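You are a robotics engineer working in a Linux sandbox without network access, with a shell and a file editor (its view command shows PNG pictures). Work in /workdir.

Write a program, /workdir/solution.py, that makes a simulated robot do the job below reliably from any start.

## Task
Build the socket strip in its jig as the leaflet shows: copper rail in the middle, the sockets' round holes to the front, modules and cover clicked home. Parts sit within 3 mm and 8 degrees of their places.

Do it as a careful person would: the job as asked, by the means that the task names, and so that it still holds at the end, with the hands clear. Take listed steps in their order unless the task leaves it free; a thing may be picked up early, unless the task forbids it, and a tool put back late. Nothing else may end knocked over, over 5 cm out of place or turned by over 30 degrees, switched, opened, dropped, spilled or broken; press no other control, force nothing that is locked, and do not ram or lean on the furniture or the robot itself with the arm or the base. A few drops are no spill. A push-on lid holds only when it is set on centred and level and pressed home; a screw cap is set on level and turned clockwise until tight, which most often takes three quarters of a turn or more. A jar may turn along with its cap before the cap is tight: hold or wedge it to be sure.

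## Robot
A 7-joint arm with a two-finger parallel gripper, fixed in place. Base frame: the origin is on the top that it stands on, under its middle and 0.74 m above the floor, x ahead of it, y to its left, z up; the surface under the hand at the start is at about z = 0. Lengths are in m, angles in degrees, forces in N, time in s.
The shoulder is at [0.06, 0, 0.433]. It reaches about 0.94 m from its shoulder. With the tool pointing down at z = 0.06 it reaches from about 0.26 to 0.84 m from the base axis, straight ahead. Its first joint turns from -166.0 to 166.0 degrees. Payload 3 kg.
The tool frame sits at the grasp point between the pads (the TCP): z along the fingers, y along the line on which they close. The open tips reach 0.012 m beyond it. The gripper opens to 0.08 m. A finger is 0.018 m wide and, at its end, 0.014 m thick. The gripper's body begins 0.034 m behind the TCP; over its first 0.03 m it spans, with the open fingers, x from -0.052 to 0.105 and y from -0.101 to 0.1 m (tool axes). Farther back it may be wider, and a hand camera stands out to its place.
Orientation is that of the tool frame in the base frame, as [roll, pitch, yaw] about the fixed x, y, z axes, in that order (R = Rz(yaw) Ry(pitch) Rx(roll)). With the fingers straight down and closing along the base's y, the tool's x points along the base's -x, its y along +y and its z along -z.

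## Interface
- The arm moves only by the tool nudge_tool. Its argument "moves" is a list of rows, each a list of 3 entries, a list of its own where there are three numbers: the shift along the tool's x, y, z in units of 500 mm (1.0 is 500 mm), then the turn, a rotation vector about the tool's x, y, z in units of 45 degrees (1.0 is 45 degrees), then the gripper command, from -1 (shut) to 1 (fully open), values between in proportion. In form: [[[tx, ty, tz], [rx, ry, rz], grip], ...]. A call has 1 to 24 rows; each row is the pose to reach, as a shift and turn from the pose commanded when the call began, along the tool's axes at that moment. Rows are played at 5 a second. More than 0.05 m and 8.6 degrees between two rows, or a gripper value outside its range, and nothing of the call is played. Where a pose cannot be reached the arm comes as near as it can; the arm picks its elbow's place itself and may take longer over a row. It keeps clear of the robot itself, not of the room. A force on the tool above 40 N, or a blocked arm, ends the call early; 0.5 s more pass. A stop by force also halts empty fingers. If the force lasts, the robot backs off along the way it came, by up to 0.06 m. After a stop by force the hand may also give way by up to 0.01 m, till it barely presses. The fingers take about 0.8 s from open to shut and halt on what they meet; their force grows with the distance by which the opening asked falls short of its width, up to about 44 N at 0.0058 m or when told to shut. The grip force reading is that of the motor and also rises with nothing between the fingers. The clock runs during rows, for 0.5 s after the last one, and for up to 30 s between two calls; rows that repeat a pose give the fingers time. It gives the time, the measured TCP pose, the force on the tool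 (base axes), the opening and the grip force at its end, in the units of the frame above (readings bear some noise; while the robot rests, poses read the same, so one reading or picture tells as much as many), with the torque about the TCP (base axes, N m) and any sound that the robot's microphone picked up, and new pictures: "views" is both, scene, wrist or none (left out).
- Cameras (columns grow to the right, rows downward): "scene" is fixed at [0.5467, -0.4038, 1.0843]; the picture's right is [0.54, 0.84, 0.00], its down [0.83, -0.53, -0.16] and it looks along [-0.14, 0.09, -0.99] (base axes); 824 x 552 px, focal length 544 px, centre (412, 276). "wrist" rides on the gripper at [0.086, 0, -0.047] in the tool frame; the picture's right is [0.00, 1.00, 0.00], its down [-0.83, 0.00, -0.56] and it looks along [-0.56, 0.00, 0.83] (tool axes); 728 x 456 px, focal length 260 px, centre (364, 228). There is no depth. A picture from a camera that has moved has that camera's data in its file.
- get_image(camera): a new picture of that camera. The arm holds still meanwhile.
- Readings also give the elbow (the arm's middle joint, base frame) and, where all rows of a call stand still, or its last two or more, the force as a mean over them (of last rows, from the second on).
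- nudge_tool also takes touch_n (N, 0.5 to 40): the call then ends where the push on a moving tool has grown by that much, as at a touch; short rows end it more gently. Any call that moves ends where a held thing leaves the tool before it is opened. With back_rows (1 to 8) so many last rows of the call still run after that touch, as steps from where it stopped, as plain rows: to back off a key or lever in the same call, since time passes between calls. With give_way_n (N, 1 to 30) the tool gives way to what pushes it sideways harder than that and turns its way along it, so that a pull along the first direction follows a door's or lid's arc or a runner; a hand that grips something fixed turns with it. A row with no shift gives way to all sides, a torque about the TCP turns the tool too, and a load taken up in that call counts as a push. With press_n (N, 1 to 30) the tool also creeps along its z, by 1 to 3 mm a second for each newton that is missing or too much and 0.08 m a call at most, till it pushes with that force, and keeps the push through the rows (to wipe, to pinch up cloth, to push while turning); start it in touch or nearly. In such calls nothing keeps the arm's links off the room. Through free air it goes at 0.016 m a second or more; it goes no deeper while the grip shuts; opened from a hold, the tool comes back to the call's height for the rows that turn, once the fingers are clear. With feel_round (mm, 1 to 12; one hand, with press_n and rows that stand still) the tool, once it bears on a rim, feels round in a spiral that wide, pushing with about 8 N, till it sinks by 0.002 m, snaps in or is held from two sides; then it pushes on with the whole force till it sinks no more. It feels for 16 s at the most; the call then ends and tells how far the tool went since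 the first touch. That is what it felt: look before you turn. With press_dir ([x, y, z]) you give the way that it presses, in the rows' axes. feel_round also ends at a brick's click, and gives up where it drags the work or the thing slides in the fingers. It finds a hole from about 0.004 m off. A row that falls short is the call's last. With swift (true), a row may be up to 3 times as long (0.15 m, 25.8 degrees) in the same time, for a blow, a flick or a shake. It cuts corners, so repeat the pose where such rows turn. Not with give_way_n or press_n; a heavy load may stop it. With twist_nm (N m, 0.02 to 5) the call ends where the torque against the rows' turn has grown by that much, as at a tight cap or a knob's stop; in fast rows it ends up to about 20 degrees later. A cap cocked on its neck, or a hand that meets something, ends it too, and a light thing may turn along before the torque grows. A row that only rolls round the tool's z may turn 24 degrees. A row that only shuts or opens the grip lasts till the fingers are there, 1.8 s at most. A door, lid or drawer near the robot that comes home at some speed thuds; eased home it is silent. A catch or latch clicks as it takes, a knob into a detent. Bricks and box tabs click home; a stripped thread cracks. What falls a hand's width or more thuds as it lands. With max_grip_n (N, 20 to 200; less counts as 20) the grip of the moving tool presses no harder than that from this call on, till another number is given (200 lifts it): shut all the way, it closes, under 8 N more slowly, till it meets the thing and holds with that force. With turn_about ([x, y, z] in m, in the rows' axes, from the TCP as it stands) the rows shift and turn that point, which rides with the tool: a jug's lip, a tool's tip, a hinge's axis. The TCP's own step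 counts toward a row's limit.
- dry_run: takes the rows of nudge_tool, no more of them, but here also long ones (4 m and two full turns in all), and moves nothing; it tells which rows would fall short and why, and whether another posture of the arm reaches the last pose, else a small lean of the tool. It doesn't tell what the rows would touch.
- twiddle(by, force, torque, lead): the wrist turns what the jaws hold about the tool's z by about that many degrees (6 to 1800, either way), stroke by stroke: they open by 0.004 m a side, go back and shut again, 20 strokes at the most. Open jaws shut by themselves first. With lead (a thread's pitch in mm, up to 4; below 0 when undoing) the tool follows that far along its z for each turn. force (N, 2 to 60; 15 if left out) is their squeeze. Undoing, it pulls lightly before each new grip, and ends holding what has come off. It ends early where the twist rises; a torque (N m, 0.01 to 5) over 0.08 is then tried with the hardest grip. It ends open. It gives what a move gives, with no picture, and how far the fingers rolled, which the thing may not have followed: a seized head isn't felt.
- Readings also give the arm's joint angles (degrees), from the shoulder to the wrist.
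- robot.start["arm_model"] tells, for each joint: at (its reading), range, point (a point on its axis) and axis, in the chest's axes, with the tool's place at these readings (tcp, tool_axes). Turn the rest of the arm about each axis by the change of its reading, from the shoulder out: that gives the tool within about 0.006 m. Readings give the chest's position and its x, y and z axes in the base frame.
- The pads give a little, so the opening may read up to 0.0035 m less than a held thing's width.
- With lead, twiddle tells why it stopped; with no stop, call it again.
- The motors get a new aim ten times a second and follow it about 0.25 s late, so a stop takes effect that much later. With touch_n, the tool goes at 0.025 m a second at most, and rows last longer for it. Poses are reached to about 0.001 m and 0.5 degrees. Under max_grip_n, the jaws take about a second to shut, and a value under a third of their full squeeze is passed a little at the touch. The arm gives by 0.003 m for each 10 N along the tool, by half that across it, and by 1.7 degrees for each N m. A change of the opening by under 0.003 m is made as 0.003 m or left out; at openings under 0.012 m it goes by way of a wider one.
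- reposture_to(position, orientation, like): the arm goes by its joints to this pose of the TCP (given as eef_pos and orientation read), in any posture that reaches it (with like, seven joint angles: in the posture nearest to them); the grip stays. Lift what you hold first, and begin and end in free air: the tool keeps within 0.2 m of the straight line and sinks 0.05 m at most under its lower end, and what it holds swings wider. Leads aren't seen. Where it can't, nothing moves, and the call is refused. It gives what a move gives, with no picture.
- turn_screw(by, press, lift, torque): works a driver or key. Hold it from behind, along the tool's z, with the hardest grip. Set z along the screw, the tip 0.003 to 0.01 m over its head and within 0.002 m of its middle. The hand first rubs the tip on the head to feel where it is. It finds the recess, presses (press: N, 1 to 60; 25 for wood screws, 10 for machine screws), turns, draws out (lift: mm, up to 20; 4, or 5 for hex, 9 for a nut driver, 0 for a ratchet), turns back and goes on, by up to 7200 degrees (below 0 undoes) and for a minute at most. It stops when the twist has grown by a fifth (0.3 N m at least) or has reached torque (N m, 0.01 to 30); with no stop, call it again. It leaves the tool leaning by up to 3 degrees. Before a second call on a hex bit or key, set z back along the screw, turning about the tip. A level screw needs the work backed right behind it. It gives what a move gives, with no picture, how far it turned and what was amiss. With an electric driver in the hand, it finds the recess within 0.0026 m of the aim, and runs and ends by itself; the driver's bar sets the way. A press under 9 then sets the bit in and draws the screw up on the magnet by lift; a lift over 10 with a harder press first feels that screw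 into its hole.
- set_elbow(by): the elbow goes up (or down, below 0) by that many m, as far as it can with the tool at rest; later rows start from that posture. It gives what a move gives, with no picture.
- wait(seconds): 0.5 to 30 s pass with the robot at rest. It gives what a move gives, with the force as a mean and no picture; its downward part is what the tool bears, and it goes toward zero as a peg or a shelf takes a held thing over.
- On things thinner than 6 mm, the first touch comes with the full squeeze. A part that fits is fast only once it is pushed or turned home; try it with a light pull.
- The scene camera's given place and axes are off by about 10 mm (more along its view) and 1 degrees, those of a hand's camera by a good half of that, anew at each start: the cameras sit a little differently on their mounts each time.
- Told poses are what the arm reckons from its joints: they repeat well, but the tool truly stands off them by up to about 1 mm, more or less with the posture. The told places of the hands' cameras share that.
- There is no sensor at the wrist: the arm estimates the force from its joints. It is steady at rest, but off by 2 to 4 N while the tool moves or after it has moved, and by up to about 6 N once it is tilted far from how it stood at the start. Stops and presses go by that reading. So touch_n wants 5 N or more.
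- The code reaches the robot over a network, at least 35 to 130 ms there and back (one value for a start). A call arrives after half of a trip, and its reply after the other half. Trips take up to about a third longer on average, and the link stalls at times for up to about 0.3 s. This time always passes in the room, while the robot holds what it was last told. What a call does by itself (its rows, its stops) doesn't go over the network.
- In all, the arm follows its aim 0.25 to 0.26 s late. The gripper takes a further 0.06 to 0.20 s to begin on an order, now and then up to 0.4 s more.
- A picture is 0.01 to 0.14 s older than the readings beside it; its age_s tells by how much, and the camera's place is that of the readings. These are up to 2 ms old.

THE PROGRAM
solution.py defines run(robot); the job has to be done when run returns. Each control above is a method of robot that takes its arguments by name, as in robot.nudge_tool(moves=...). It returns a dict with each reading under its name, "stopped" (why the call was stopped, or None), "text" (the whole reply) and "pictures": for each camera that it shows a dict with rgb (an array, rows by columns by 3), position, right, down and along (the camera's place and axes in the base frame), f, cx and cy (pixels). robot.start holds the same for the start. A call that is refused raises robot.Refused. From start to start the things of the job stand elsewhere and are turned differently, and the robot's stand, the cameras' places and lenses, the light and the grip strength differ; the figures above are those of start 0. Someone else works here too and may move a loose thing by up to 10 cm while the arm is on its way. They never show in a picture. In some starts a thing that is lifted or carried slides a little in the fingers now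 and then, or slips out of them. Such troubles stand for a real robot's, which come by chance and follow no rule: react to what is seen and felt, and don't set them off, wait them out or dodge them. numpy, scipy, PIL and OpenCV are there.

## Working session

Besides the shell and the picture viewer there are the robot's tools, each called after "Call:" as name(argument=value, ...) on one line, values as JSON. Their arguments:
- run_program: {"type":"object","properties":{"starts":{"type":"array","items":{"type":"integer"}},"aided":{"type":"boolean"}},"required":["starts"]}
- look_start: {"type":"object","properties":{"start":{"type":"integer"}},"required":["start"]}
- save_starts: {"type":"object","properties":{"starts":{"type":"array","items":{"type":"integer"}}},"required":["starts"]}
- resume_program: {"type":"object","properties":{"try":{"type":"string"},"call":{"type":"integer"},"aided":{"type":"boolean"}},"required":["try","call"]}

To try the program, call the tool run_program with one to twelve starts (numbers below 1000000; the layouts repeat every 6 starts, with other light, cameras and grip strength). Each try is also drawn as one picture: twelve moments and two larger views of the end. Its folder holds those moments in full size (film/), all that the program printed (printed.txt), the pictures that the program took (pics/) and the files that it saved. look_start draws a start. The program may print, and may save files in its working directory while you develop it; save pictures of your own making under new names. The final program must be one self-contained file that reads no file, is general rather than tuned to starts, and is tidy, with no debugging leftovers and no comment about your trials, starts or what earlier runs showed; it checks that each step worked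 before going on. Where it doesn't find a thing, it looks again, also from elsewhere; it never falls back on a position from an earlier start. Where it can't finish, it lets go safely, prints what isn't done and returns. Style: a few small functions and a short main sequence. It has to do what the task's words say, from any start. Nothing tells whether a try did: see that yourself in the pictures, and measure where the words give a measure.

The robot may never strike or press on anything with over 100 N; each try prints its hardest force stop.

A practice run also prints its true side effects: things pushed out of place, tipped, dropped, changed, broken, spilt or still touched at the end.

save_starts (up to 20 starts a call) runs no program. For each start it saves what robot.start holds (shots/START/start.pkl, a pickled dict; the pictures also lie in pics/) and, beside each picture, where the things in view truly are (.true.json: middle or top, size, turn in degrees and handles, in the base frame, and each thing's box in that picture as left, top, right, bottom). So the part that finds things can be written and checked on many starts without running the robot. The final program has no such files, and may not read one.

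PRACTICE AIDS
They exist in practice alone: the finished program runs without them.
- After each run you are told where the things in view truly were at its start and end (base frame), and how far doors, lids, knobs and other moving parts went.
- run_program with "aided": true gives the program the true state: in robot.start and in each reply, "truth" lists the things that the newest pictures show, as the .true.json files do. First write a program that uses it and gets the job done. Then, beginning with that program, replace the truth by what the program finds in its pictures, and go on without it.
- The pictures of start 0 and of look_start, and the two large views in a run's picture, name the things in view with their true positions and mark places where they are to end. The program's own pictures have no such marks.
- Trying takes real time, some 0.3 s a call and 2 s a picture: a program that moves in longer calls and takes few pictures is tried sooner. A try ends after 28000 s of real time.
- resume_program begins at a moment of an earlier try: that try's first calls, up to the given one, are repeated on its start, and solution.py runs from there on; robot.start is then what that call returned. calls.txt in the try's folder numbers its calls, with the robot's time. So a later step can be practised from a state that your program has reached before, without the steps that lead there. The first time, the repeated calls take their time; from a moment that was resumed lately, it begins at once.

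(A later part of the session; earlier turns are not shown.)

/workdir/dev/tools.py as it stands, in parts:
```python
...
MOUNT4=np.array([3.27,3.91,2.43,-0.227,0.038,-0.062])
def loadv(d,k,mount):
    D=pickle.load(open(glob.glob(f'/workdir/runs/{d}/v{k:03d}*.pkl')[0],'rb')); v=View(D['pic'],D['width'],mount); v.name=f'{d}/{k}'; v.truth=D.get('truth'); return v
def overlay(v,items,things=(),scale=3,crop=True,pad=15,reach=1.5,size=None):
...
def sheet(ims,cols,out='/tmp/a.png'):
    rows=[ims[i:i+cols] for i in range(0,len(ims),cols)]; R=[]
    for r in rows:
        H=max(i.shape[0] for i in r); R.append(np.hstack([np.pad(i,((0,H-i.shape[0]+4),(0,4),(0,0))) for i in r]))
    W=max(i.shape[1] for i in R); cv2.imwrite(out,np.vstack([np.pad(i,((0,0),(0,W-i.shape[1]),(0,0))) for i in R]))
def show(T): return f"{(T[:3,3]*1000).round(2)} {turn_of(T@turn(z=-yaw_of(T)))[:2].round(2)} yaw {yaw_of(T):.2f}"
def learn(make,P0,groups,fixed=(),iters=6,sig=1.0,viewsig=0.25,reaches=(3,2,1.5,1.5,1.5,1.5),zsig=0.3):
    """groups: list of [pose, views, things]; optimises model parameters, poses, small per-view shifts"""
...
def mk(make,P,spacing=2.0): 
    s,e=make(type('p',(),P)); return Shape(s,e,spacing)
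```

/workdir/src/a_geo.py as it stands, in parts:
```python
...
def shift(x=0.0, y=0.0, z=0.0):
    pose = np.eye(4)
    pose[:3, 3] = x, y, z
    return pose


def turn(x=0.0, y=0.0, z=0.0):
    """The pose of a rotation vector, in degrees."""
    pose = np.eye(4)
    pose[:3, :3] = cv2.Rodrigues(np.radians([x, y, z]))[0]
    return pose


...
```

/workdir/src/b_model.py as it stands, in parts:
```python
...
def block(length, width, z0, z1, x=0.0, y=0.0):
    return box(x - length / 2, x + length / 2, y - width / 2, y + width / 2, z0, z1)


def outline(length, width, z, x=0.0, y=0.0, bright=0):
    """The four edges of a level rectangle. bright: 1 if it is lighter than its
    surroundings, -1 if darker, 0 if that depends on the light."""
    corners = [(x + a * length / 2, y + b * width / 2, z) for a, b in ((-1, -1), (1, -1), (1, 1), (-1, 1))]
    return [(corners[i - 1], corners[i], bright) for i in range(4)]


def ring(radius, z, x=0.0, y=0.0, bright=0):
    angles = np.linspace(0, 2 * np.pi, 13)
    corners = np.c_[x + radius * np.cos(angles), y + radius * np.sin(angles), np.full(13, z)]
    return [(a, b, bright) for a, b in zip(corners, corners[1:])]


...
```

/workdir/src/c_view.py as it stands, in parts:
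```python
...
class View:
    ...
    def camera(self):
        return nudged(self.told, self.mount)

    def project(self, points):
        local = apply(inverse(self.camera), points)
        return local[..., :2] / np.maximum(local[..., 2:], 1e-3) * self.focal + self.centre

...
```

```bash
cd /workdir; cat dev/tools.py dev/l_jig.py dev/arm0.py dev/e4.py
```

```text
import pickle,glob,sys,os
for f in sorted(glob.glob('/workdir/src/[abc]_*.py')): exec(open(f).read())
MOUNT4=np.array([3.27,3.91,2.43,-0.227,0.038,-0.062])
def loadv(d,k,mount):
    D=pickle.load(open(glob.glob(f'/workdir/runs/{d}/v{k:03d}*.pkl')[0],'rb')); v=View(D['pic'],D['width'],mount); v.name=f'{d}/{k}'; v.truth=D.get('truth'); return v
def overlay(v,items,things=(),scale=3,crop=True,pad=15,reach=1.5,size=None):
    P=[]
    for shape,T in items:
        pts=apply(T,shape.points); s=v.sees(pts,[(shape.solids,T),*things])
        if s.any():
            pl,n,w=v.edges(pts[s],(shape.tangents@T[:3,:3].T)[s],shape.bright[s],reach); P.append((v.project(pts[s]),pl,w))
    if not P: return np.zeros((50,50,3),np.uint8)
    px,pl,w=[np.concatenate(a) for a in zip(*P)]
    lo=np.maximum(px.min(0)-pad,0).astype(int) if crop else np.array([0,0]); hi=np.minimum(px.max(0)+pad,[728,456]).astype(int) if crop else np.array([728,456])
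    if size: scale=min(size[0]/(hi-lo)[0],size[1]/(hi-lo)[1])
    im=cv2.resize(np.clip(v.rgb[lo[1]:hi[1],lo[0]:hi[0],::-1],0,255).astype(np.uint8),None,fx=scale,fy=scale,interpolation=cv2.INTER_CUBIC)
    for p,q,ww in zip(px,pl,w):
        good=ww*np.exp(-((p-q)**2).sum())>0.4
        cv2.circle(im,tuple(np.round(((p-lo+0.5)*scale-0.5)*8).astype(int)),9,(0,255,0) if good else (255,0,255),-1,cv2.LINE_AA,3)
    return im
def sheet(ims,cols,out='/tmp/a.png'):
    rows=[ims[i:i+cols] for i in range(0,len(ims),cols)]; R=[]
    for r in rows:
        H=max(i.shape[0] for i in r); R.append(np.hstack([np.pad(i,((0,H-i.shape[0]+4),(0,4),(0,0))) for i in r]))
    W=max(i.shape[1] for i in R); cv2.imwrite(out,np.vstack([np.pad(i,((0,0),(0,W-i.shape[1]),(0,0))) for i in R]))
def show(T): return f"{(T[:3,3]*1000).round(2)} {turn_of(T@turn(z=-yaw_of(T)))[:2].round(2)} yaw {yaw_of(T):.2f}"
def learn(make,P0,groups,fixed=(),iters=6,sig=1.0,viewsig=0.25,reaches=(3,2,1.5,1.5,1.5,1.5),zsig=0.3):
    """groups: list of [pose, views, things]; optimises model parameters, poses, small per-view shifts"""
    names=[k for k in P0 if k not in fixed]; P=dict(P0)
    def raw(P):
        s,e,*_=make(type('p',(),P)); return s,np.array([np.r_[a,b,c] for a,b,c in e],float)
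    vs=[(gi,v) for gi,g in enumerate(groups) for v in g[1]]; off=np.zeros((len(vs),3))
    for reach in reaches:
        s,E=raw(P); sol=np.array(s)*MM
        cnt=np.clip(np.linalg.norm(E[:,3:6]-E[:,:3],axis=1)/2,1,40).astype(int)
        ei=np.repeat(np.arange(len(E)),cnt); fr=np.concatenate([(np.arange(c)+.5)/c for c in cnt])[:,None]
        pts=lambda E:(E[ei,:3]*(1-fr)+E[ei,3:6]*fr)*MM
        p0=pts(E); tg=unit(E[ei,3:6]-E[ei,:3]); dP=[(pts(raw({**P,k:P[k]+.01})[1])-p0)/.01 for k in names]
        n=len(names)+6*len(groups)+3*len(vs); A=[];b=[];W=[];EI=[]
        for vi,(gi,v) in enumerate(vs):
            T=shift(*off[vi]*MM)@groups[gi][0]; X=apply(T,p0); seen=v.sees(X,[(sol,T),*groups[gi][2]])
            if seen.sum()<5: continue
            pl,nr,w=v.edges(X[seen],(tg@T[:3,:3].T)[seen],E[ei,6][seen],reach)
            f=lambda X:((v.project(X[seen])-pl)*nr).sum(1); r=f(X); J=np.zeros((len(r),n))
            for k,d in enumerate(dP): J[:,k]=(f(apply(T,p0+d*.01))-r)/.01
            for k in range(6): J[:,len(names)+6*gi+k]=(f(apply(nudged(T,np.eye(6)[k]*.01),p0))-r)/.01
            for k in range(3): J[:,len(names)+6*len(groups)+3*vi+k]=(f(X+np.eye(3)[k]*1e-5)-r)/.01
            A.append(J);b.append(r);W.append(w);EI.append(ei[seen])
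        A,b,W,EI=map(np.concatenate,(A,b,W,EI))
        sg=np.r_[np.full(len(names),sig),np.tile([5,5,zsig,.05,.05,3],len(groups)),np.full(3*len(vs),viewsig)]
        x0=np.r_[[P[k]-P0[k] for k in names],np.concatenate([[0,0,(g[0][2,3]-(g[3] if len(g)>3 else 0))*1000,*turn_of(turn(z=-yaw_of(g[0]))@g[0])[:2],0] for g in groups]),off.ravel()]; st=np.zeros(n)
        for _ in range(5):
            w=W/(1+((b+A@st)/(reach/3))**2)*0.3; H=A.T*w@A+np.diag(sg**-2); st=-np.linalg.solve(H,A.T*w@b+x0/sg**2)
        for k,d in zip(names,st): P[k]+=d
        for gi,g in enumerate(groups): g[0]=nudged(g[0],st[len(names)+6*gi:][:6])
        off+=st[len(names)+6*len(groups):].reshape(-1,3)
    sd=np.sqrt(np.diag(np.linalg.inv(H)))
    print(' '.join(f'{k}={P[k]:.2f}({s:.2f})' for k,s in zip(names,sd))); 
    for g in groups: print('  pose',show(g[0]))
    r=b+A@st; print('  share',np.mean(W*np.exp(-r**2)).round(3),'view offsets',off.std(0).round(2))
    learn.edge=[(i,np.mean((W*np.exp(-r**2))[EI==i]) if (EI==i).any() else np.nan) for i in range(len(E))]; learn.off=off
    return P
def mk(make,P,spacing=2.0): 
    s,e=make(type('p',(),P)); return Shape(s,e,spacing)
exec(open('/workdir/dev/tools.py').read())
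def jig(p):
    bl=[box(a*p.gx0,a*p.gx1,b*p.gy0,b*p.gy1,0,p.h) for a in(-1,1) for b in(-1,1)]+[box(p.sx0,p.sx1,b*p.sy0,b*p.sy1,0,p.h) for b in(-1,1)]+[box(-p.rx0,-p.rx1,-p.ry,p.ry,0,p.h)]
    E=outline(p.L,p.W,0); S=[block(p.L,p.W,-6,0)]
    for a in(-1,1):
        for b in (-1,1):
            E+=outline(p.gx1-p.gx0,p.gy1-p.gy0,0,a*(p.gx0+p.gx1)/2,b*(p.gy0+p.gy1)/2,-1)+outline(p.gx1-p.gx0,p.gy1-p.gy0-p.c,p.h,a*(p.gx0+p.gx1)/2,b*(p.gy0+p.gy1+p.c)/2,-1)
            S+=[box(a*p.gx0,a*p.gx1,b*p.gy0,b*p.gy1,0,p.h-3),box(a*p.gx0,a*p.gx1,b*(p.gy0+p.c),b*p.gy1,0,p.h)]
    for b in (-1,1):
        E+=outline(p.sx1-p.sx0,p.sy1-p.sy0,0,(p.sx0+p.sx1)/2,b*(p.sy0+p.sy1)/2,-1)+outline(p.sx1-p.sx0-p.c,p.sy1-p.sy0,p.h,(p.sx0+p.sx1+p.c)/2,b*(p.sy0+p.sy1)/2,-1)
        S+=[box(p.sx0,p.sx1,b*p.sy0,b*p.sy1,0,p.h-3),box(p.sx0+p.c,p.sx1,b*p.sy0,b*p.sy1,0,p.h)]
    E+=outline(p.rx1-p.rx0,2*p.ry,0,-(p.rx0+p.rx1)/2)+outline(p.rx1-p.rx0-p.c,2*p.ry,p.h,-(p.rx0+p.rx1+p.c)/2)
    S+=[box(-p.rx0,-p.rx1,-p.ry,p.ry,0,p.h-3),box(-p.rx0-p.c,-p.rx1,-p.ry,p.ry,0,p.h)]
    return S,E
P=dict(L=400,W=94,gx0=114.5,gx1=154.5,gy0=29.8,gy1=40.8,h=7,sx0=168.8,sx1=179.8,sy0=13,sy1=28,rx0=168.8,rx1=179.8,ry=27.5,c=3)
if __name__=='__main__':
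    m=MOUNT4.copy(); V=[loadv('004_start4',k,m) for k in (0,1,2,3,4,5,7,8,9,10,11,12,19,20,23,31,41,54,58,62,66)]
    T,s=fit(mk(jig,P),shift(0.4505,-0.199,0.006),V,[3,3,3,.1,.1,1],calibrate=True); print(show(T),s,m)
    g=[[T,V,[],0.006]]; P=learn(jig,P,g,zsig=3)
    T,s=fit(mk(jig,P),g[0][0],V,[3,3,3,.1,.1,1],calibrate=True); print(show(T),s,m)
    g=[[T,V,[],0.006]]; P=learn(jig,P,g,zsig=3); print(np.round([e for i,e in learn.edge],1))
    sheet([overlay(V[i],[(mk(jig,P),T)],scale=2) for i in (4,5)],1)
import pickle,time
CAMERA = shift(0.086, 0, -0.047) @ turn(y=-34.23) @ turn(z=90)
class Chain:
    def __init__(self, start):
        model = start["arm_model"]
        self.zero = np.array(model["at"])
        self.low, self.high = np.array(model["range"]).T
        self.points = np.array(model["point"]) + start["chest position"]
        self.axes = unit(np.array(model["axis"]))
        self.tool = shift(*np.add(model["tcp"], start["chest position"]))
        self.tool[:3, :3] = Rotation.from_matrix(np.transpose(model["tool_axes"])).as_matrix()
    def links(self, joints):
        poses = [np.eye(4)]
        for point, axis, angle in zip(self.points, self.axes, joints - self.zero):
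            poses.append(poses[-1] @ shift(*point) @ turn(*axis * angle) @ shift(*-point))
        return poses[1:]
    def solve(self, goal, seed):
        def miss(q):
            t = self.links(q)[-1] @ self.tool
            return np.r_[(t - goal)[:3, 3] * 1000, (t - goal)[:3, :3].ravel() * 200, 0.01 * q[2], 0.002 * q[4]]
        r = least_squares(miss, np.clip(seed, self.low + 5, self.high - 5), bounds=(self.low + 4, self.high - 4), max_nfev=60)
        return r.x if np.abs(r.fun[:12]).max() < 0.5 else None
    def posture(self, goal):
        b = np.degrees(np.arctan2(goal[1, 3], goal[0, 3] - self.points[0, 0]))
        j7 = (180 + b - yaw_of(goal) + 225) % 360 - 225
        return self.solve(goal, np.array([b, 20, 0, 125, 0, 30, j7]))
class Arm:
    def __init__(s, robot):
        s.r = robot; s.last = robot.start; s.grip = 1.0; s.chain = Chain(robot.start)
    @property
    def T(s):
        T = shift(*s.last['eef_pos']); T[:3,:3] = Rotation.from_euler('xyz', s.last['orientation'], degrees=True).as_matrix(); return T
    def move(s, goal=None, w=None, step=0.04, hold=0, **kw):
        if w is not None: s.grip = float(np.clip(w/0.04-1,-1,1))
        d = np.eye(4) if goal is None else inverse(s.T) @ goal; rv = turn_of(d); p = d[:3,3]
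        n = max(1, int(np.ceil(max(np.linalg.norm(p)/step, np.linalg.norm(rv)/8))))
        rows = [[list(p*k/n/0.5), list(rv*k/n/45), s.grip] for k in range(1,n+1)]
        s.last = s.r.nudge_tool(moves=rows+[rows[-1]]*hold, **kw)
        if s.last['stopped']: print('STOP', s.last['stopped'])
        return s.last
    def swing(s, goal, q=None):
        q = s.chain.posture(goal) if q is None else q
        t0 = s.last['time_s']
        s.last = s.r.reposture_to(position=goal[:3,3].tolist(), orientation=Rotation.from_matrix(goal[:3,:3]).as_euler('xyz',degrees=True).tolist(), like=q.tolist())
        print('swing', round(s.last['time_s']-t0,1), q.round(), s.last['joint angles'], ((s.T-goal)[:3,3]*1000).round(1), s.last['stopped'], s.last['text'].split('time_s')[0])
    def shot(s, name, cam='wrist'):
        r = s.r.get_image(camera=cam); pic = r['pictures'][cam]
        pickle.dump({'pic':pic,'pos':s.last['eef_pos'],'ori':s.last['orientation'],'width':s.last['width'],'joints':s.last['joint angles'],'truth':r.get('truth')}, open(name+'.pkl','wb'))
        return r
def eye(frame,x,y,z,heading,pitch):
    T = frame @ turn(z=heading) @ DOWN @ turn(y=pitch)
    T[:3,3] = apply(frame,[x,y,z]) - T[:3,:3] @ CAMERA[:3,3]
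    return T
def run(robot):
    a = Arm(robot)
    s = robot.start['pictures']['scene']
    aim = s['position'] - s['along']*s['position'][2]/s['along'][2]
    b = np.degrees(np.arctan2(aim[1], aim[0]-0.06)); print(aim,b)
    T=a.T.copy(); T[2,3]=0.42; a.move(T, w=0.012)
    a.swing(eye(shift(0.06)@turn(z=b),0.45,0.0,0.55,270,34))
    r=a.shot('v000_high')
    tr=r['truth']; tr=tr['things'] if isinstance(tr,dict) else tr
    c=[t for t in tr if t['name']=='copper rail'][0]
    J=shift(c['centre'][0],c['centre'][1],0)@turn(z=c['yaw'])@shift(0,-0.15,0)
    pickle.dump(J,open('J.pkl','wb'))
    k=1
    for x,y,z,h,p in ((-0.18,-0.03,0.34,270,25),(0.0,-0.03,0.34,270,25),(0.18,-0.03,0.34,270,25),(0.0,-0.05,0.2,270,0),(0.0,-0.03,0.16,225,0),(0.0,0.03,0.2,135,0),(0.0,0.05,0.2,90,0)):
        T=eye(J,x,y,z,h,p)
        if a.chain.posture(T) is None: print('no',x,y,z,h); k+=1; continue
        try: a.swing(T)
        except robot.Refused as e: print('refused',e)
        a.shot(f'v{k:03d}_s'); k+=1
    a.shot('v020_scene','scene')
    T=a.T
    for d in (0.0003,0.0003,0.0003,-0.0003,-0.0003,-0.0003):
        p0=a.T; a.move(a.T@shift(d,d,0)); print((inverse(p0)@a.T)[:3,3].round(4)*1000, end=' ')
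```

```bash
cd /workdir; cat shots/4/pics/*scene*.true.json | head -c 4000; ls shots/4/pics; ls runs/003_start4 runs/003_start4/pics | head -40
```

```text
{"time_s": 0.0, "things": [{"name": "bottom shell", "centre": [0.27, -0.303, 0.007], "size": [0.353, 0.058, 0.013], "yaw": -7.0, "tilt": 0, "foot_top_z": [0.0, 0.013], "box": [232, 267, 449, 393]}, {"name": "brass rail", "centre": [0.45, -0.08, 0.013], "size": [0.195, 0.004, 0.013], "yaw": 0.0, "tilt": 0, "foot_top_z": [0.006, 0.019], "box": [437, 218, 556, 259]}, {"name": "copper rail", "centre": [0.45, -0.05, 0.013], "size": [0.195, 0.004, 0.013], "yaw": 0.0, "tilt": 0, "foot_top_z": [0.006, 0.019], "box": [443, 202, 561, 243]}, {"name": "brass rail", "centre": [0.45, -0.11, 0.013], "size": [0.195, 0.004, 0.013], "yaw": 0.0, "tilt": 0, "foot_top_z": [0.006, 0.019], "box": [432, 234, 551, 276]}, {"name": "cord boot", "centre": [0.792, -0.145, 0.014], "size": [0.044, 0.022, 0.028], "yaw": -26.0, "tilt": 0, "foot_top_z": [0.0, 0.028], "box": [688, 328, 721, 358]}, {"name": "socket module", "centre": [0.188, -0.172, 0.018], "size": [0.044, 0.046, 0.036], "yaw": -6.0, "tilt": 0, "foot_top_z": [0.0, 0.036], "box": [302, 218, 341, 259]}, {"name": "socket module", "centre": [0.062, -0.205, 0.018], "size": [0.044, 0.046, 0.036], "yaw": 24.0, "tilt": 0, "foot_top_z": [0.0, 0.036], "box": [225, 215, 257, 251]}, {"name": "socket module", "centre": [0.263, -0.073, 0.018], "size": [0.044, 0.046, 0.036], "yaw": 0.0, "tilt": 0, "foot_top_z": [0.0, 0.036], "box": [370, 181, 405, 220]}, {"name": "socket module", "centre": [0.192, -0.013, 0.018], "size": [0.044, 0.046, 0.036], "yaw": 29.0, "tilt": 0, "foot_top_z": [0.0, 0.036], "box": [344, 140, 374, 177]}, {"name": "switch module", "centre": [0.718, -0.191, 0.019], "size": [0.022,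 0.03, 0.038], "yaw": 8.0, "tilt": 0, "foot_top_z": [0.0, 0.039], "box": [636, 340, 658, 367]}, {"name": "breaker module", "centre": [0.719, -0.135, 0.02], "size": [0.02, 0.028, 0.04], "yaw": 15.0, "tilt": 0, "foot_top_z": [0.0, 0.04], "box": [645, 307, 666, 332]}, {"name": "charger module", "centre": [0.659, -0.081, 0.018], "size": [0.023, 0.038, 0.036], "yaw": -24.0, "tilt": 0, "foot_top_z": [0.0, 0.036], "box": [609, 261, 640, 293]}, {"name": "surge module", "centre": [0.726, -0.069, 0.018], "size": [0.014, 0.038, 0.036], "yaw": -30.0, "tilt": 0, "foot_top_z": [0.0, 0.036], "box": [654, 270, 683, 297]}, {"name": "strip cover", "centre": [0.706, -0.313, 0.016], "size": [0.336, 0.058, 0.031], "yaw": 8.0, "tilt": 0, "foot_top_z": [0.0, 0.031], "box": [503, 386, 745, 472]}, {"name": "leaflet", "centre": [0.494, 0.119, 0.133], "size": [0.42, 0.193, 0.265], "yaw": -16.0, "tilt": 0, "foot_top_z": [0.0, 0.265], "box": [420, 0, 747, 255]}]}000_scene.json
000_scene.png
000_scene.true.json
000_wrist.json
000_wrist.png
000_wrist.true.json
runs/003_start4:
calls.txt
film
film.png
leaf_0.pkl
leaf_1.pkl
leaf_10.pkl
leaf_11.pkl
leaf_2.pkl
leaf_3.pkl
leaf_4.pkl
leaf_5.pkl
leaf_6.pkl
leaf_7.pkl
leaf_8.pkl
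leaf_9.pkl
leaf_all.pkl
pics
printed.txt
solution.py

runs/003_start4/pics:
000_scene.json
000_scene.png
000_wrist.json
000_wrist.png
005_wrist.json
005_wrist.png
007_wrist.json
007_wrist.png
009_wrist.json
009_wrist.png
012_wrist.json
012_wrist.png
014_wrist.json
014_wrist.png
016_wrist.json
016_wrist.png
019_wrist.json
019_wrist.png
```

View /workdir/start0/pics/000_scene.png

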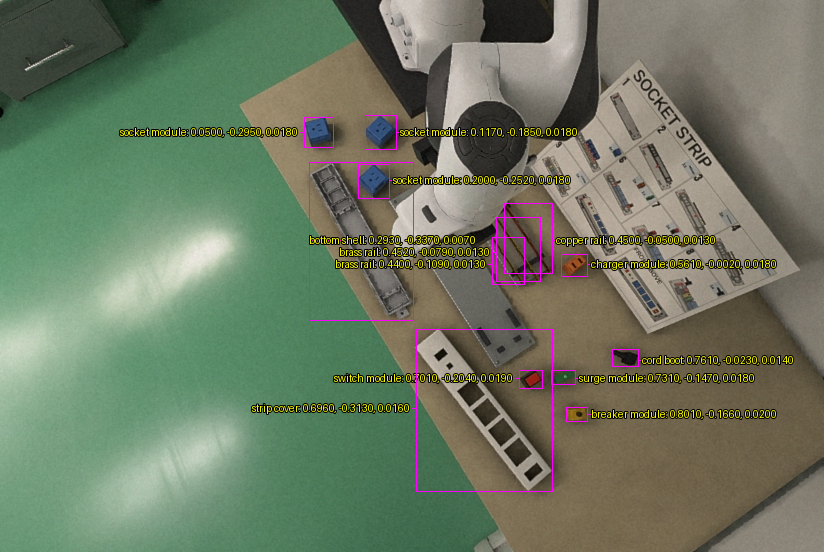

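```bash
cd /workdir; cat > /tmp/v.py <<'E'
exec(open('/workdir/dev/tools.py').read())
m=MOUNT4.copy()
ims=[]
for k in range(21,41):
    v=loadv('004_start4',k,m); print(k,show(v.tool),v.opening)
    ims.append(cv2.resize(v.rgb[...,::-1].astype(np.uint8),None,fx=.5,fy=.5,interpolation=cv2.INTER_AREA))
sheet(ims,4)
E
python /tmp/v.py
```

```text
21 [ 146.01 -332.14   45.24] [ -21.18 -170.75] yaw 82.91 0.08
22 [ 266.23 -347.11   45.33] [ -21.11 -170.76] yaw 82.93 0.08
23 [ 384.68 -361.68   45.41] [ -21.2  -170.71] yaw 82.89 0.08
24 [ 412.39 -380.26   51.44] [ 22.38 178.37] yaw 82.85 0.08
25 [ 338.11 -371.06   51.82] [ 22.31 178.41] yaw 82.87 0.08
26 [ 263.65 -362.36   52.24] [ 22.43 178.39] yaw 82.83 0.08
27 [ 194.07 -353.37   52.24] [ 22.43 178.37] yaw 82.83 0.08
28 [ 134.6  -346.15   51.41] [ 22.38 178.37] yaw 82.85 0.08
29 [ 157.18 -243.2    45.24] [ -20.35 -170.92] yaw -96.78 0.08
30 [ 276.25 -257.82   45.13] [ -20.39 -170.87] yaw -96.79 0.08
31 [ 395.38 -272.53   45.73] [ -20.4 -170.9] yaw -96.80 0.08
32 [ 426.76 -261.41   51.69] [ 21.56 178.5 ] yaw -96.89 0.08
33 [ 352.23 -252.21   51.59] [ 21.53 178.52] yaw -96.88 0.08
34 [ 277.63 -243.31   51.18] [ 21.56 178.53] yaw -96.89 0.08
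35 [ 208.92 -234.82   51.76] [ 21.51 178.52] yaw -96.87 0.08
36 [ 148.59 -227.51   51.97] [ 21.45 178.53] yaw -96.85 0.08
37 [ 190.19 -292.72   51.21] [178.56 -22.1 ] yaw 172.94 0.08
38 [ 260.4  -300.84   52.01] [178.57 -21.92] yaw 173.00 0.08
39 [ 379.72 -315.77   51.64] [178.57 -21.97] yaw 172.99 0.08
40 [ 458.89 -325.58   51.7 ] [178.57 -22.01] yaw 172.97 0.08
```

View /tmp/a.png

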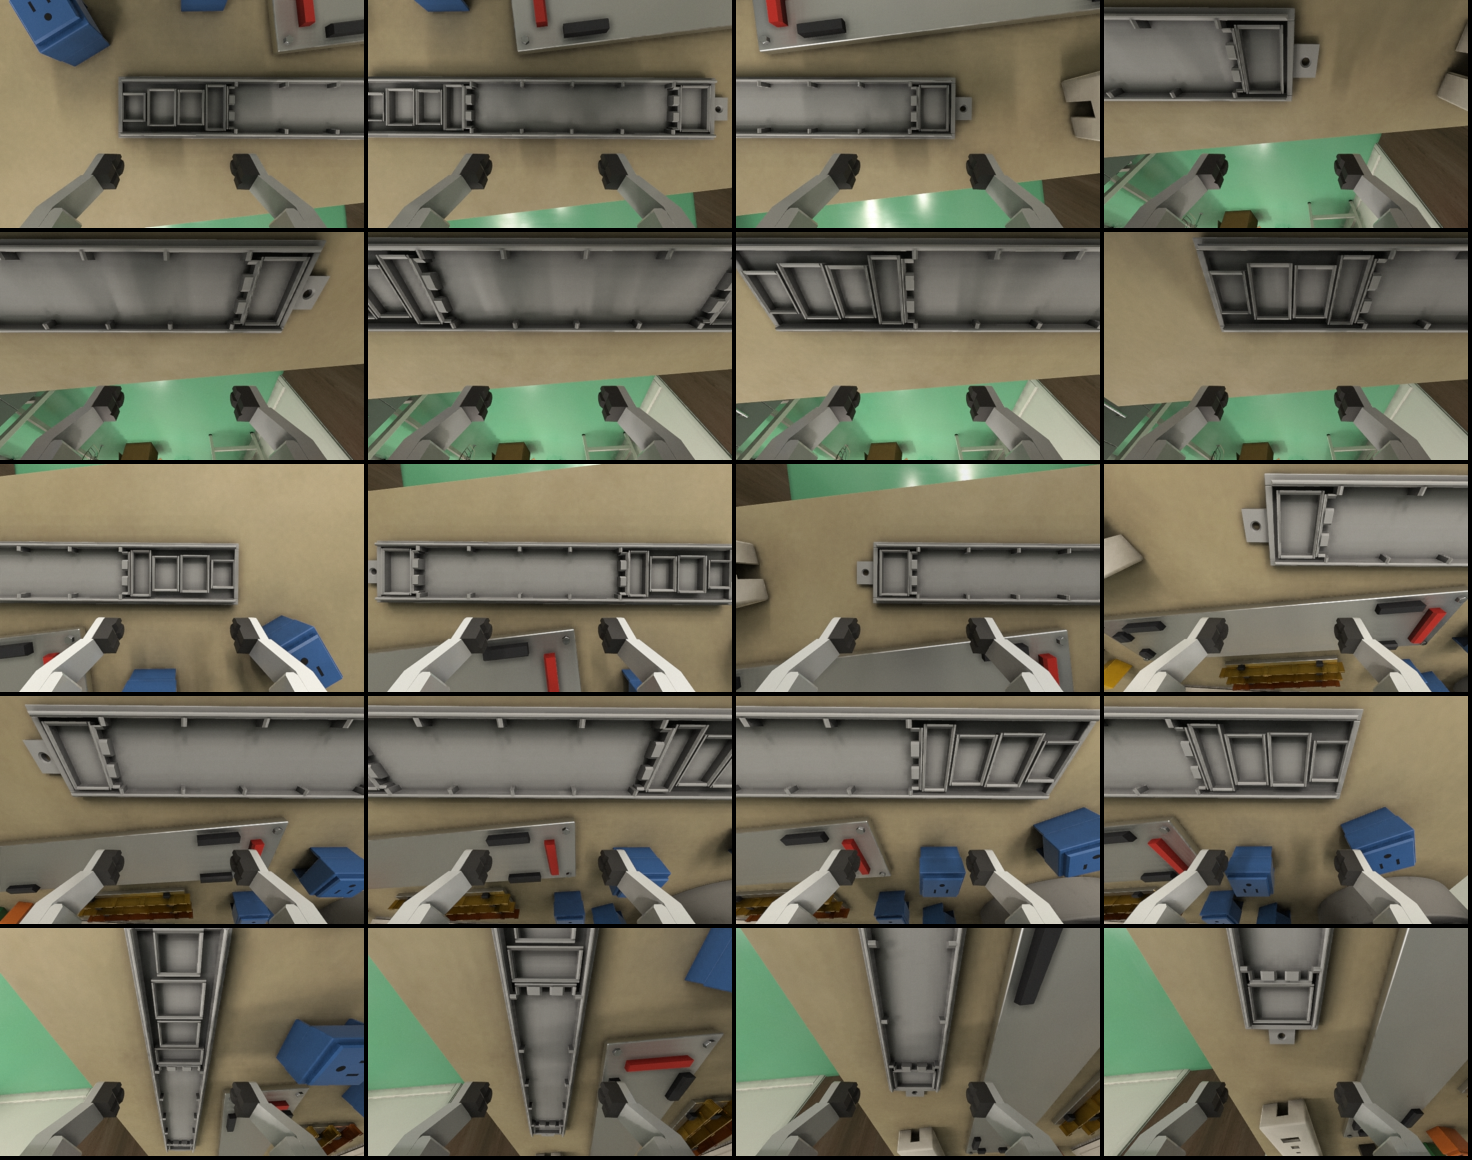

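```bash
cd /workdir; cat > /tmp/v.py <<'E'
exec(open('/workdir/dev/tools.py').read())
m=MOUNT4.copy()
ims=[]
for k,(x0,x1,y0,y1) in ((28,(190,540,0,220)),(24,(150,480,0,220)),(37,(230,500,0,330)),(40,(240,480,0,250))):
    v=loadv('004_start4',k,m)
    ims.append(cv2.resize(np.clip(v.rgb[y0:y1,x0:x1,::-1]*1.5,0,255).astype(np.uint8),None,fx=2.4,fy=2.4,interpolation=cv2.INTER_CUBIC))
sheet(ims,2)
E
python /tmp/v.py
```

```text
(no output)
```

View /tmp/a.png

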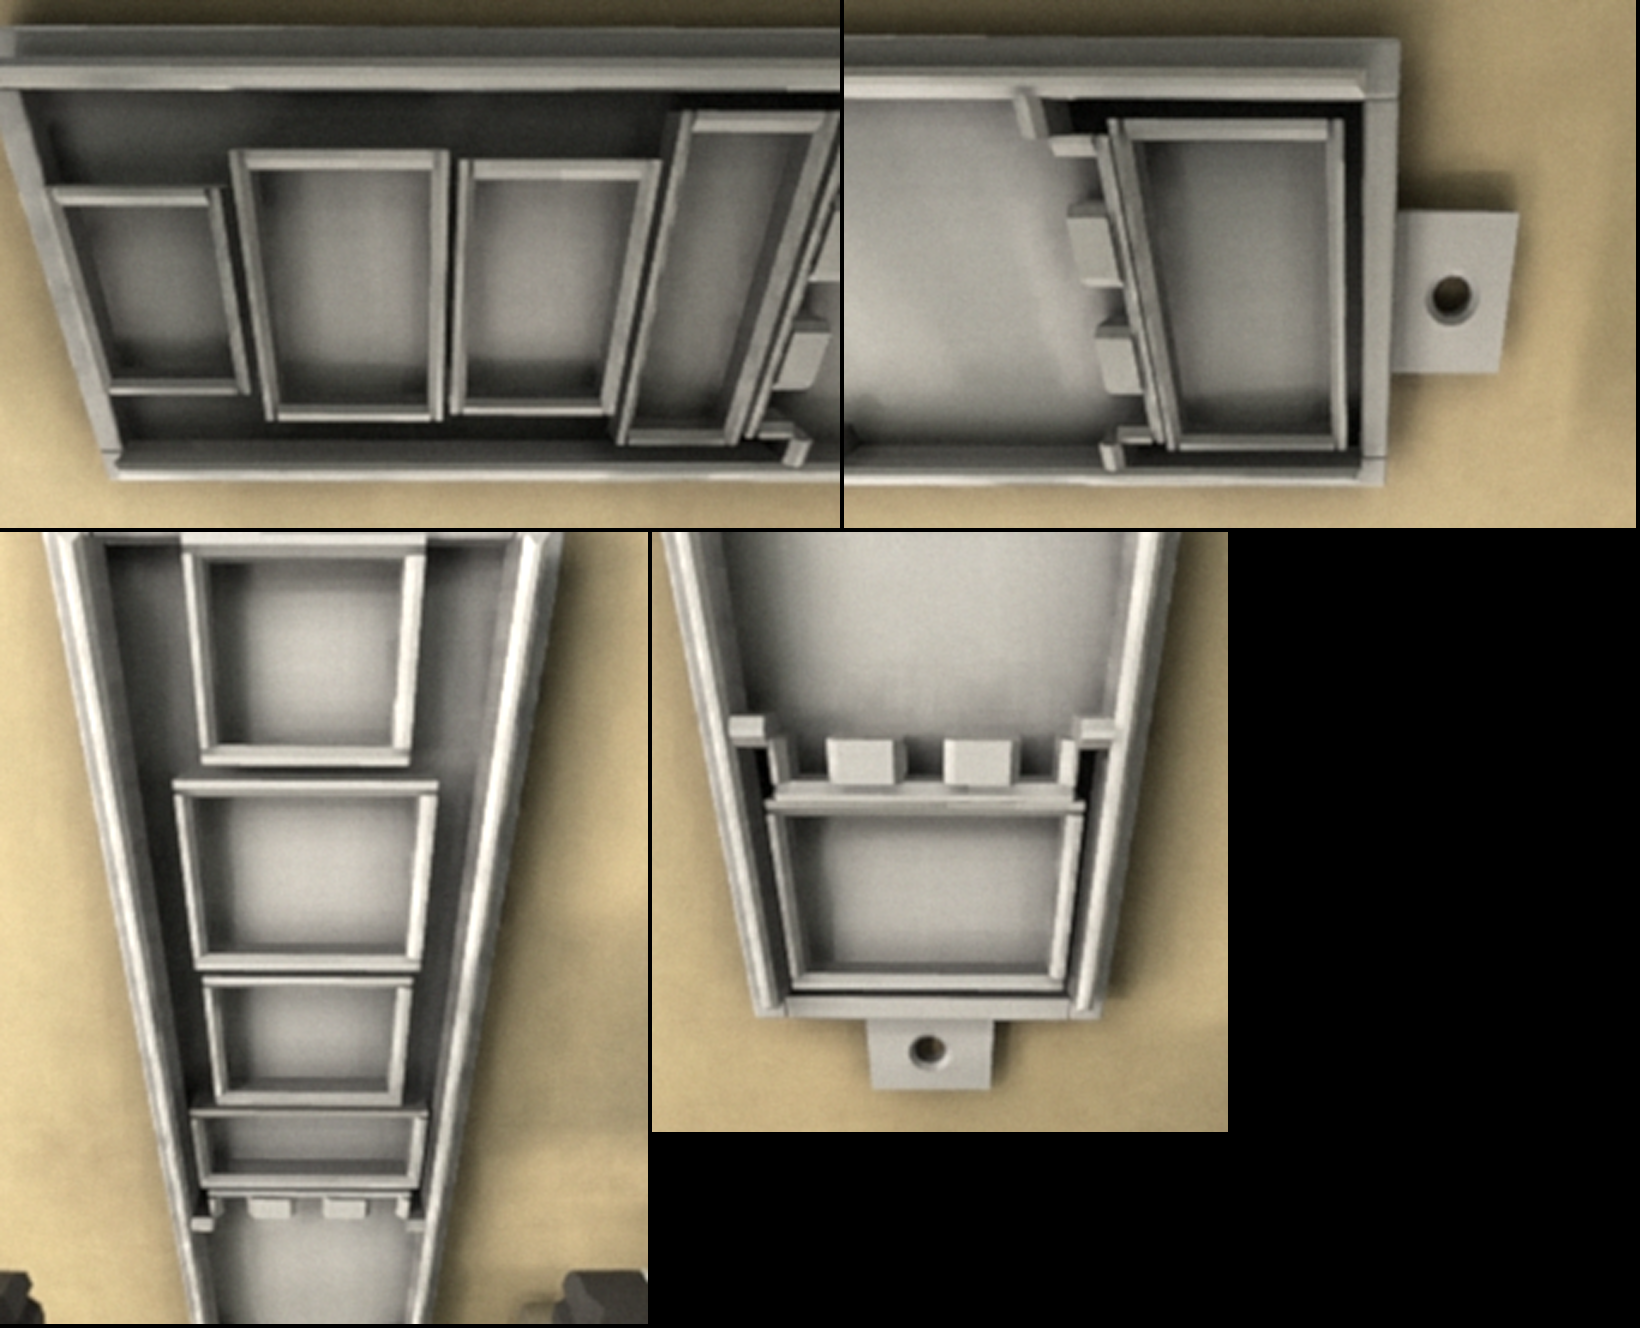

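```bash
cd /workdir; cat > dev/l_shell.py <<'E'
exec(open('/workdir/dev/tools.py').read())
def shell(p):
    S=[block(p.L,p.W,0,3)]+[box(-p.L/2,p.L/2,b*p.li,b*p.W/2,0,p.hl) for b in(-1,1)]+[box(-p.lx,p.lx,b*p.li,b*p.lo,0,p.ht) for b in(-1,1)]
    S+=[box(b*p.ei,b*p.L/2,-25,25,0,p.hl) for b in(-1,1)]+[box(p.L/2,p.tx,-p.ty,p.ty,0,p.th)]
    E=outline(p.L,p.W,p.hl)+outline(p.L,p.W,0)
    for b in(-1,1):
        E+=[((b*p.lx,b*p.li,p.hi),(-b*p.lx,b*p.li,p.hi),-1),((b*p.ei,-b*22,p.hl),(b*p.ei,b*22,p.hl),-1)]
    E+=outline(p.tx-p.L/2,2*p.ty,p.th,(p.tx+p.L/2)/2)[1:]+ring(p.tr,p.th,p.thx,0,-1)
    for x,l,w in ((p.x1,p.l1,p.w1),(p.x2,p.l2,p.w2),(p.x3,p.l3,p.w3),(p.x4,p.l4,p.w4),(p.x5,p.l5,p.w5)):
        E+=outline(l,w,p.hp,x,0,1)+outline(l-2*p.t,w-2*p.t,p.hq,x,0,-1)
        S+=[block(l,p.t,0,p.hq,x,b*(w-p.t)/2) for b in(-1,1)]+[block(p.t,w,0,p.hq,x+b*(l-p.t)/2) for b in(-1,1)]
    for x in (p.c0,p.c1):
        for b in(-1,1): E+=outline(p.cl,p.cw,p.ch,x,b*p.cy,1); S+=[block(p.cl,p.cw,0,p.ch,x,b*p.cy)]
    for k in range(5):
        for b in(-1,1): E+=outline(p.rl,p.rw,p.rh,p.r0+k*p.rp,b*p.ry,1)
    return S,E
P=dict(L=336,W=58,li=23.5,lo=26,hl=7,ht=13,hi=12,lx=165,ei=164.5,tx=185,ty=10,th=4,tr=2.6,thx=176.5,x1=-153.5,l1=22.5,w1=26.3,x2=-127.3,l2=26.5,w2=34.3,x3=-100.6,l3=24.5,w3=32.3,x4=-77.3,l4=18.5,w4=42.3,x5=147,l5=27.5,w5=42.3,hp=10,hq=9,t=1.8,c0=-63,c1=128.2,cl=5,cw=8,ch=11,cy=7.25,rl=1.8,rw=4,rh=11,r0=-59.4,rp=46,ry=22)
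if __name__=='__main__':
    m=MOUNT4.copy(); V=[loadv('004_start4',k,m) for k in range(21,41)]
    T0=shift(0.27,-0.303,0.001)@turn(z=-7.2)@shift(-0.0075,0.0012)
    T,s=fit(mk(shell,P),T0,V,[3,3,3,.1,.1,1]); print(show(T),s,m)
    g=[[T,V,[],T[2,3]]]; P=learn(shell,P,g,zsig=3)
    T,s=fit(mk(shell,P),g[0][0],V,[3,3,3,.1,.1,1],calibrate=True); print(show(T),s,m)
    g=[[T,V,[],T[2,3]]]; P=learn(shell,P,g,zsig=3); print(np.round([e for i,e in learn.edge],1))
    sheet([overlay(V[i],[(mk(shell,P),g[0][0])],scale=2.2) for i in (7,3,1)],1)
E
time python dev/l_shell.py
```

```text
[ 262.67 -300.87   -0.5 ] [-0.06  0.03] yaw -7.23 0.4558586349406029 [ 3.27   3.91   2.43  -0.227  0.038 -0.062]
L=335.62(0.23) W=58.06(0.08) li=23.26(0.04) lo=26.00(1.00) hl=7.52(0.38) ht=13.00(1.00) hi=12.13(0.40) lx=165.00(1.00) ei=163.97(0.12) tx=185.04(0.18) ty=11.11(0.07) th=3.70(0.41) tr=2.87(0.11) thx=176.12(0.22) x1=-152.91(0.10) l1=22.76(0.10) w1=26.71(0.09) x2=-126.46(0.09) l2=26.75(0.07) w2=34.74(0.08) x3=-99.50(0.09) l3=24.77(0.07) w3=32.76(0.08) x4=-76.52(0.09) l4=18.76(0.06) w4=42.71(0.08) x5=147.45(0.10) l5=27.76(0.08) w5=42.76(0.08) hp=9.70(0.38) hq=8.68(0.38) t=2.11(0.02) c0=-62.01(0.11) c1=128.92(0.11) cl=5.19(0.09) cw=8.62(0.16) ch=10.70(0.38) cy=6.79(0.08) rl=3.32(0.08) rw=4.22(0.90) rh=11.63(0.38) r0=-58.54(0.11) rp=46.00(0.04) ry=21.55(0.45)
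  pose [ 2.6189e+02 -3.0068e+02 -6.0000e-02] [-0.   -0.05] yaw -7.24
  share 0.726 view offsets [0.21 0.19 0.11]
[ 2.6189e+02 -3.0065e+02  2.1000e-01] [-0.02 -0.02] yaw -7.21 0.6682626618048462 [ 3.60359570e+00  4.12245950e+00  2.24416455e+00 -2.34162166e-01
 -3.04806702e-03 -9.75143376e-02]
L=335.57(0.23) W=58.04(0.08) li=23.25(0.04) lo=26.00(1.00) hl=7.50(0.38) ht=13.00(1.00) hi=12.15(0.40) lx=165.00(1.00) ei=163.94(0.12) tx=185.01(0.18) ty=11.12(0.07) th=3.69(0.41) tr=2.88(0.11) thx=176.06(0.22) x1=-152.87(0.10) l1=22.76(0.10) w1=26.72(0.09) x2=-126.41(0.09) l2=26.75(0.07) w2=34.74(0.08) x3=-99.45(0.09) l3=24.77(0.07) w3=32.76(0.08) x4=-76.48(0.09) l4=18.76(0.06) w4=42.71(0.08) x5=147.44(0.10) l5=27.75(0.08) w5=42.74(0.08) hp=9.70(0.38) hq=8.68(0.38) t=2.11(0.02) c0=-61.97(0.10) c1=128.93(0.11) cl=5.19(0.09) cw=8.67(0.16) ch=10.69(0.38) cy=6.77(0.08) rl=3.32(0.07) rw=4.23(0.90) rh=11.63(0.38) r0=-58.49(0.11) rp=45.99(0.04) ry=21.54(0.45)
  pose [ 2.6188e+02 -3.0064e+02  2.2000e-01] [-0.01 -0.06] yaw -7.22
  share 0.729 view offsets [0.12 0.09 0.11]
[0.7 0.7 0.6 0.4 nan nan nan nan 0.5 0.9 0.8 0.6 0.7 0.7 0.8 0.5 0.6 0.7
 0.8 0.7 0.7 0.8 0.8 0.4 0.6 0.5 0.4 0.2 0.9 0.9 0.9 0.9 0.7 0.7 0.9 0.9
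 0.9 1.  0.9 0.8 0.6 0.8 0.9 1.  0.9 1.  0.9 0.7 0.6 0.8 0.9 0.9 0.9 0.6
 0.9 0.7 0.8 0.8 0.9 0.3 0.9 0.6 0.9 0.4 0.7 0.9 0.8 0.8 0.  0.8 0.4 0.9
 0.7 0.8 0.9 0.7 0.  0.5 0.4 0.8 0.6 0.6 0.9 0.9 nan 0.9 0.7 0.9 0.5 0.7
 nan 0.9 nan 0.8 0.7 0.8 0.3 0.6 nan 0.9 nan 0.7 0.7 0.8 0.3 0.5 nan 0.9
 nan 0.8 0.7 0.9 0.3 0.5 nan 0.9 nan 0.7 0.7 0.8 0.4 0.7 nan]
real	0m6.576s
user	0m8.186s
sys	0m0.260s
```

View /tmp/a.png

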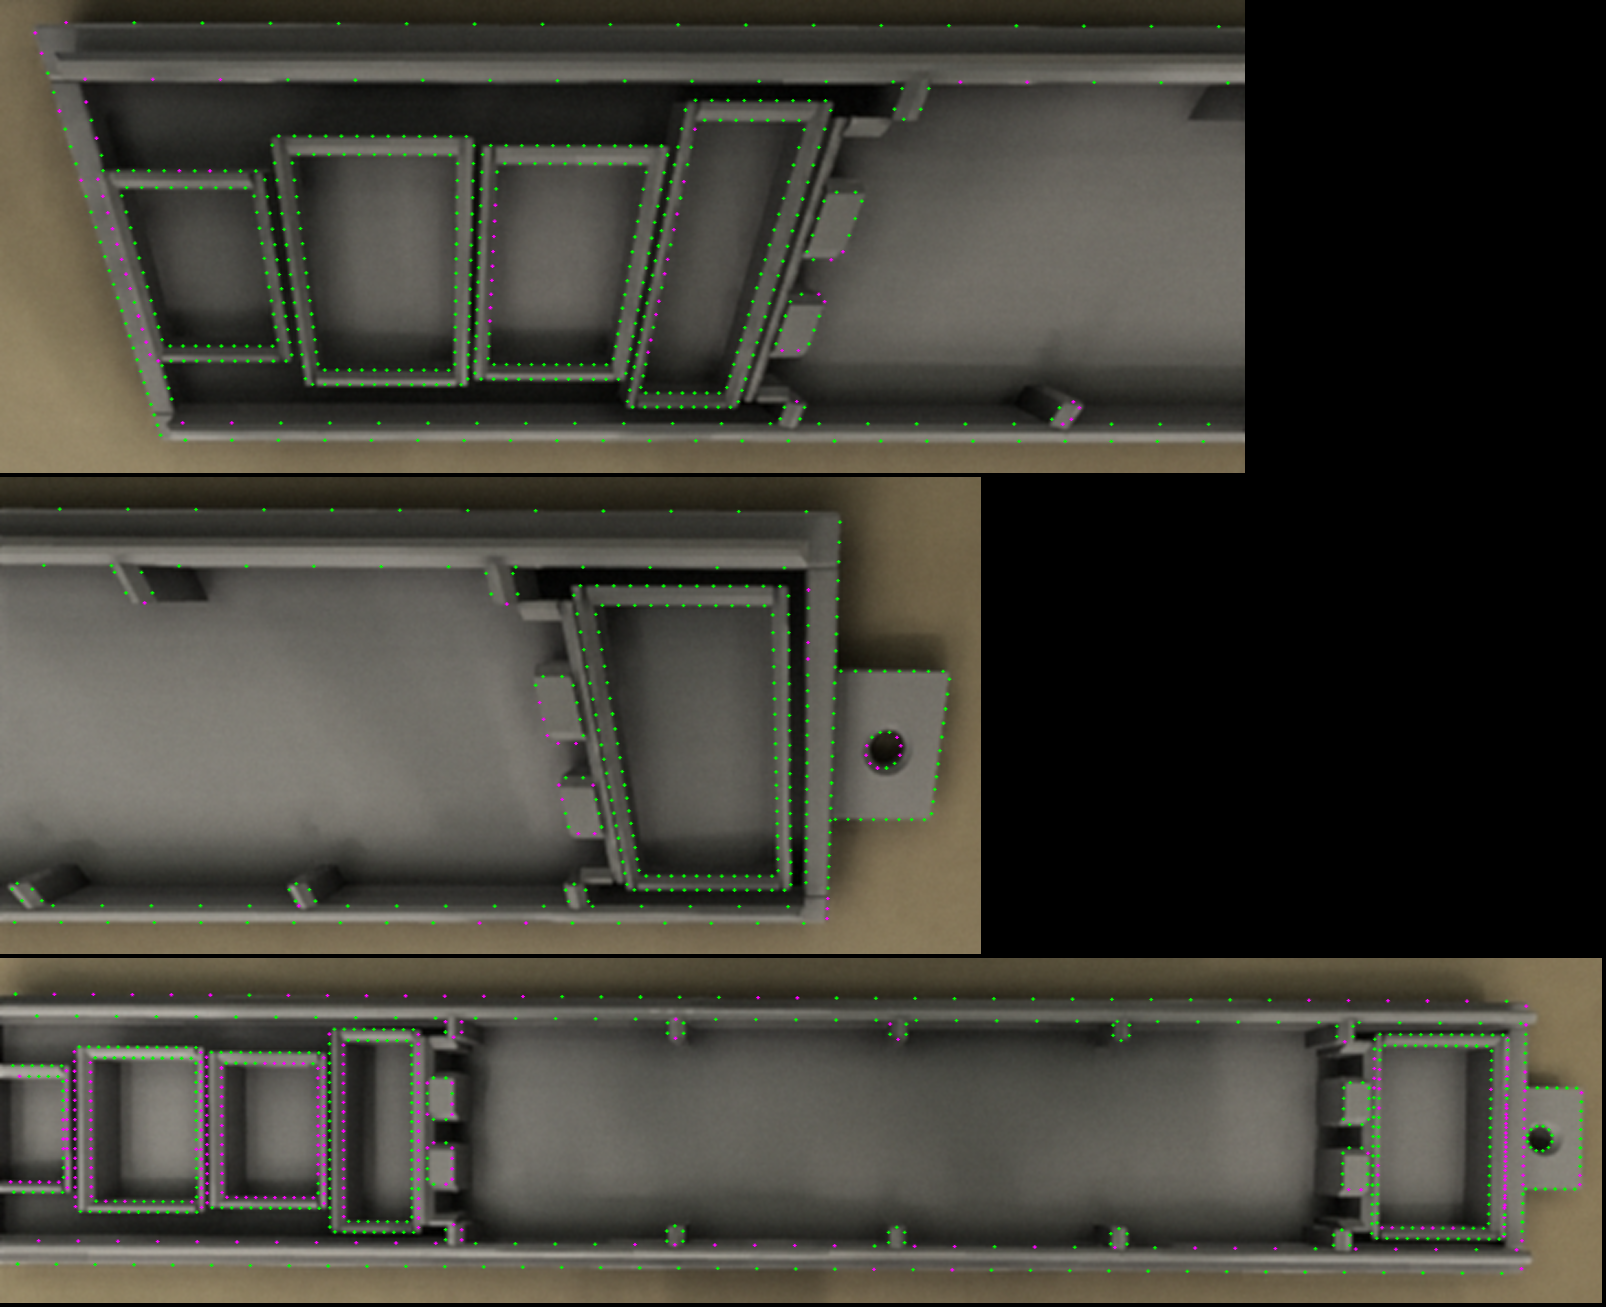

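```bash
cd /workdir; cat > /tmp/v.py <<'E'
exec(open('/workdir/dev/tools.py').read())
m=np.array([3.6,4.15,2.1,-0.23,-0.01,-0.09])
ims=[]
C={0:(0.718,-0.191),5:(0.719,-0.135),10:(0.659,-0.081),15:(0.726,-0.069),20:(0.792,-0.145),25:(0.263,-0.073)}
for k0,c in C.items():
  for k in range(k0,k0+5):
    try: v=loadv('005_start4',k,m)
    except: continue
    p=v.project(np.array([c[0],c[1],0.02])); d=np.linalg.norm(v.camera[:3,3]-[*c,0.02]); r=int(260*0.04/d)
    im=cv2.getRectSubPix(v.rgb,(2*r,2*r),tuple(p)); im=255*(np.clip(im,0,255)/255)**0.6
    ims.append(cv2.resize(im[...,::-1].astype(np.uint8),(300,300),interpolation=cv2.INTER_CUBIC))
sheet(ims,5)
E
python /tmp/v.py
```

```text
(no output)
```

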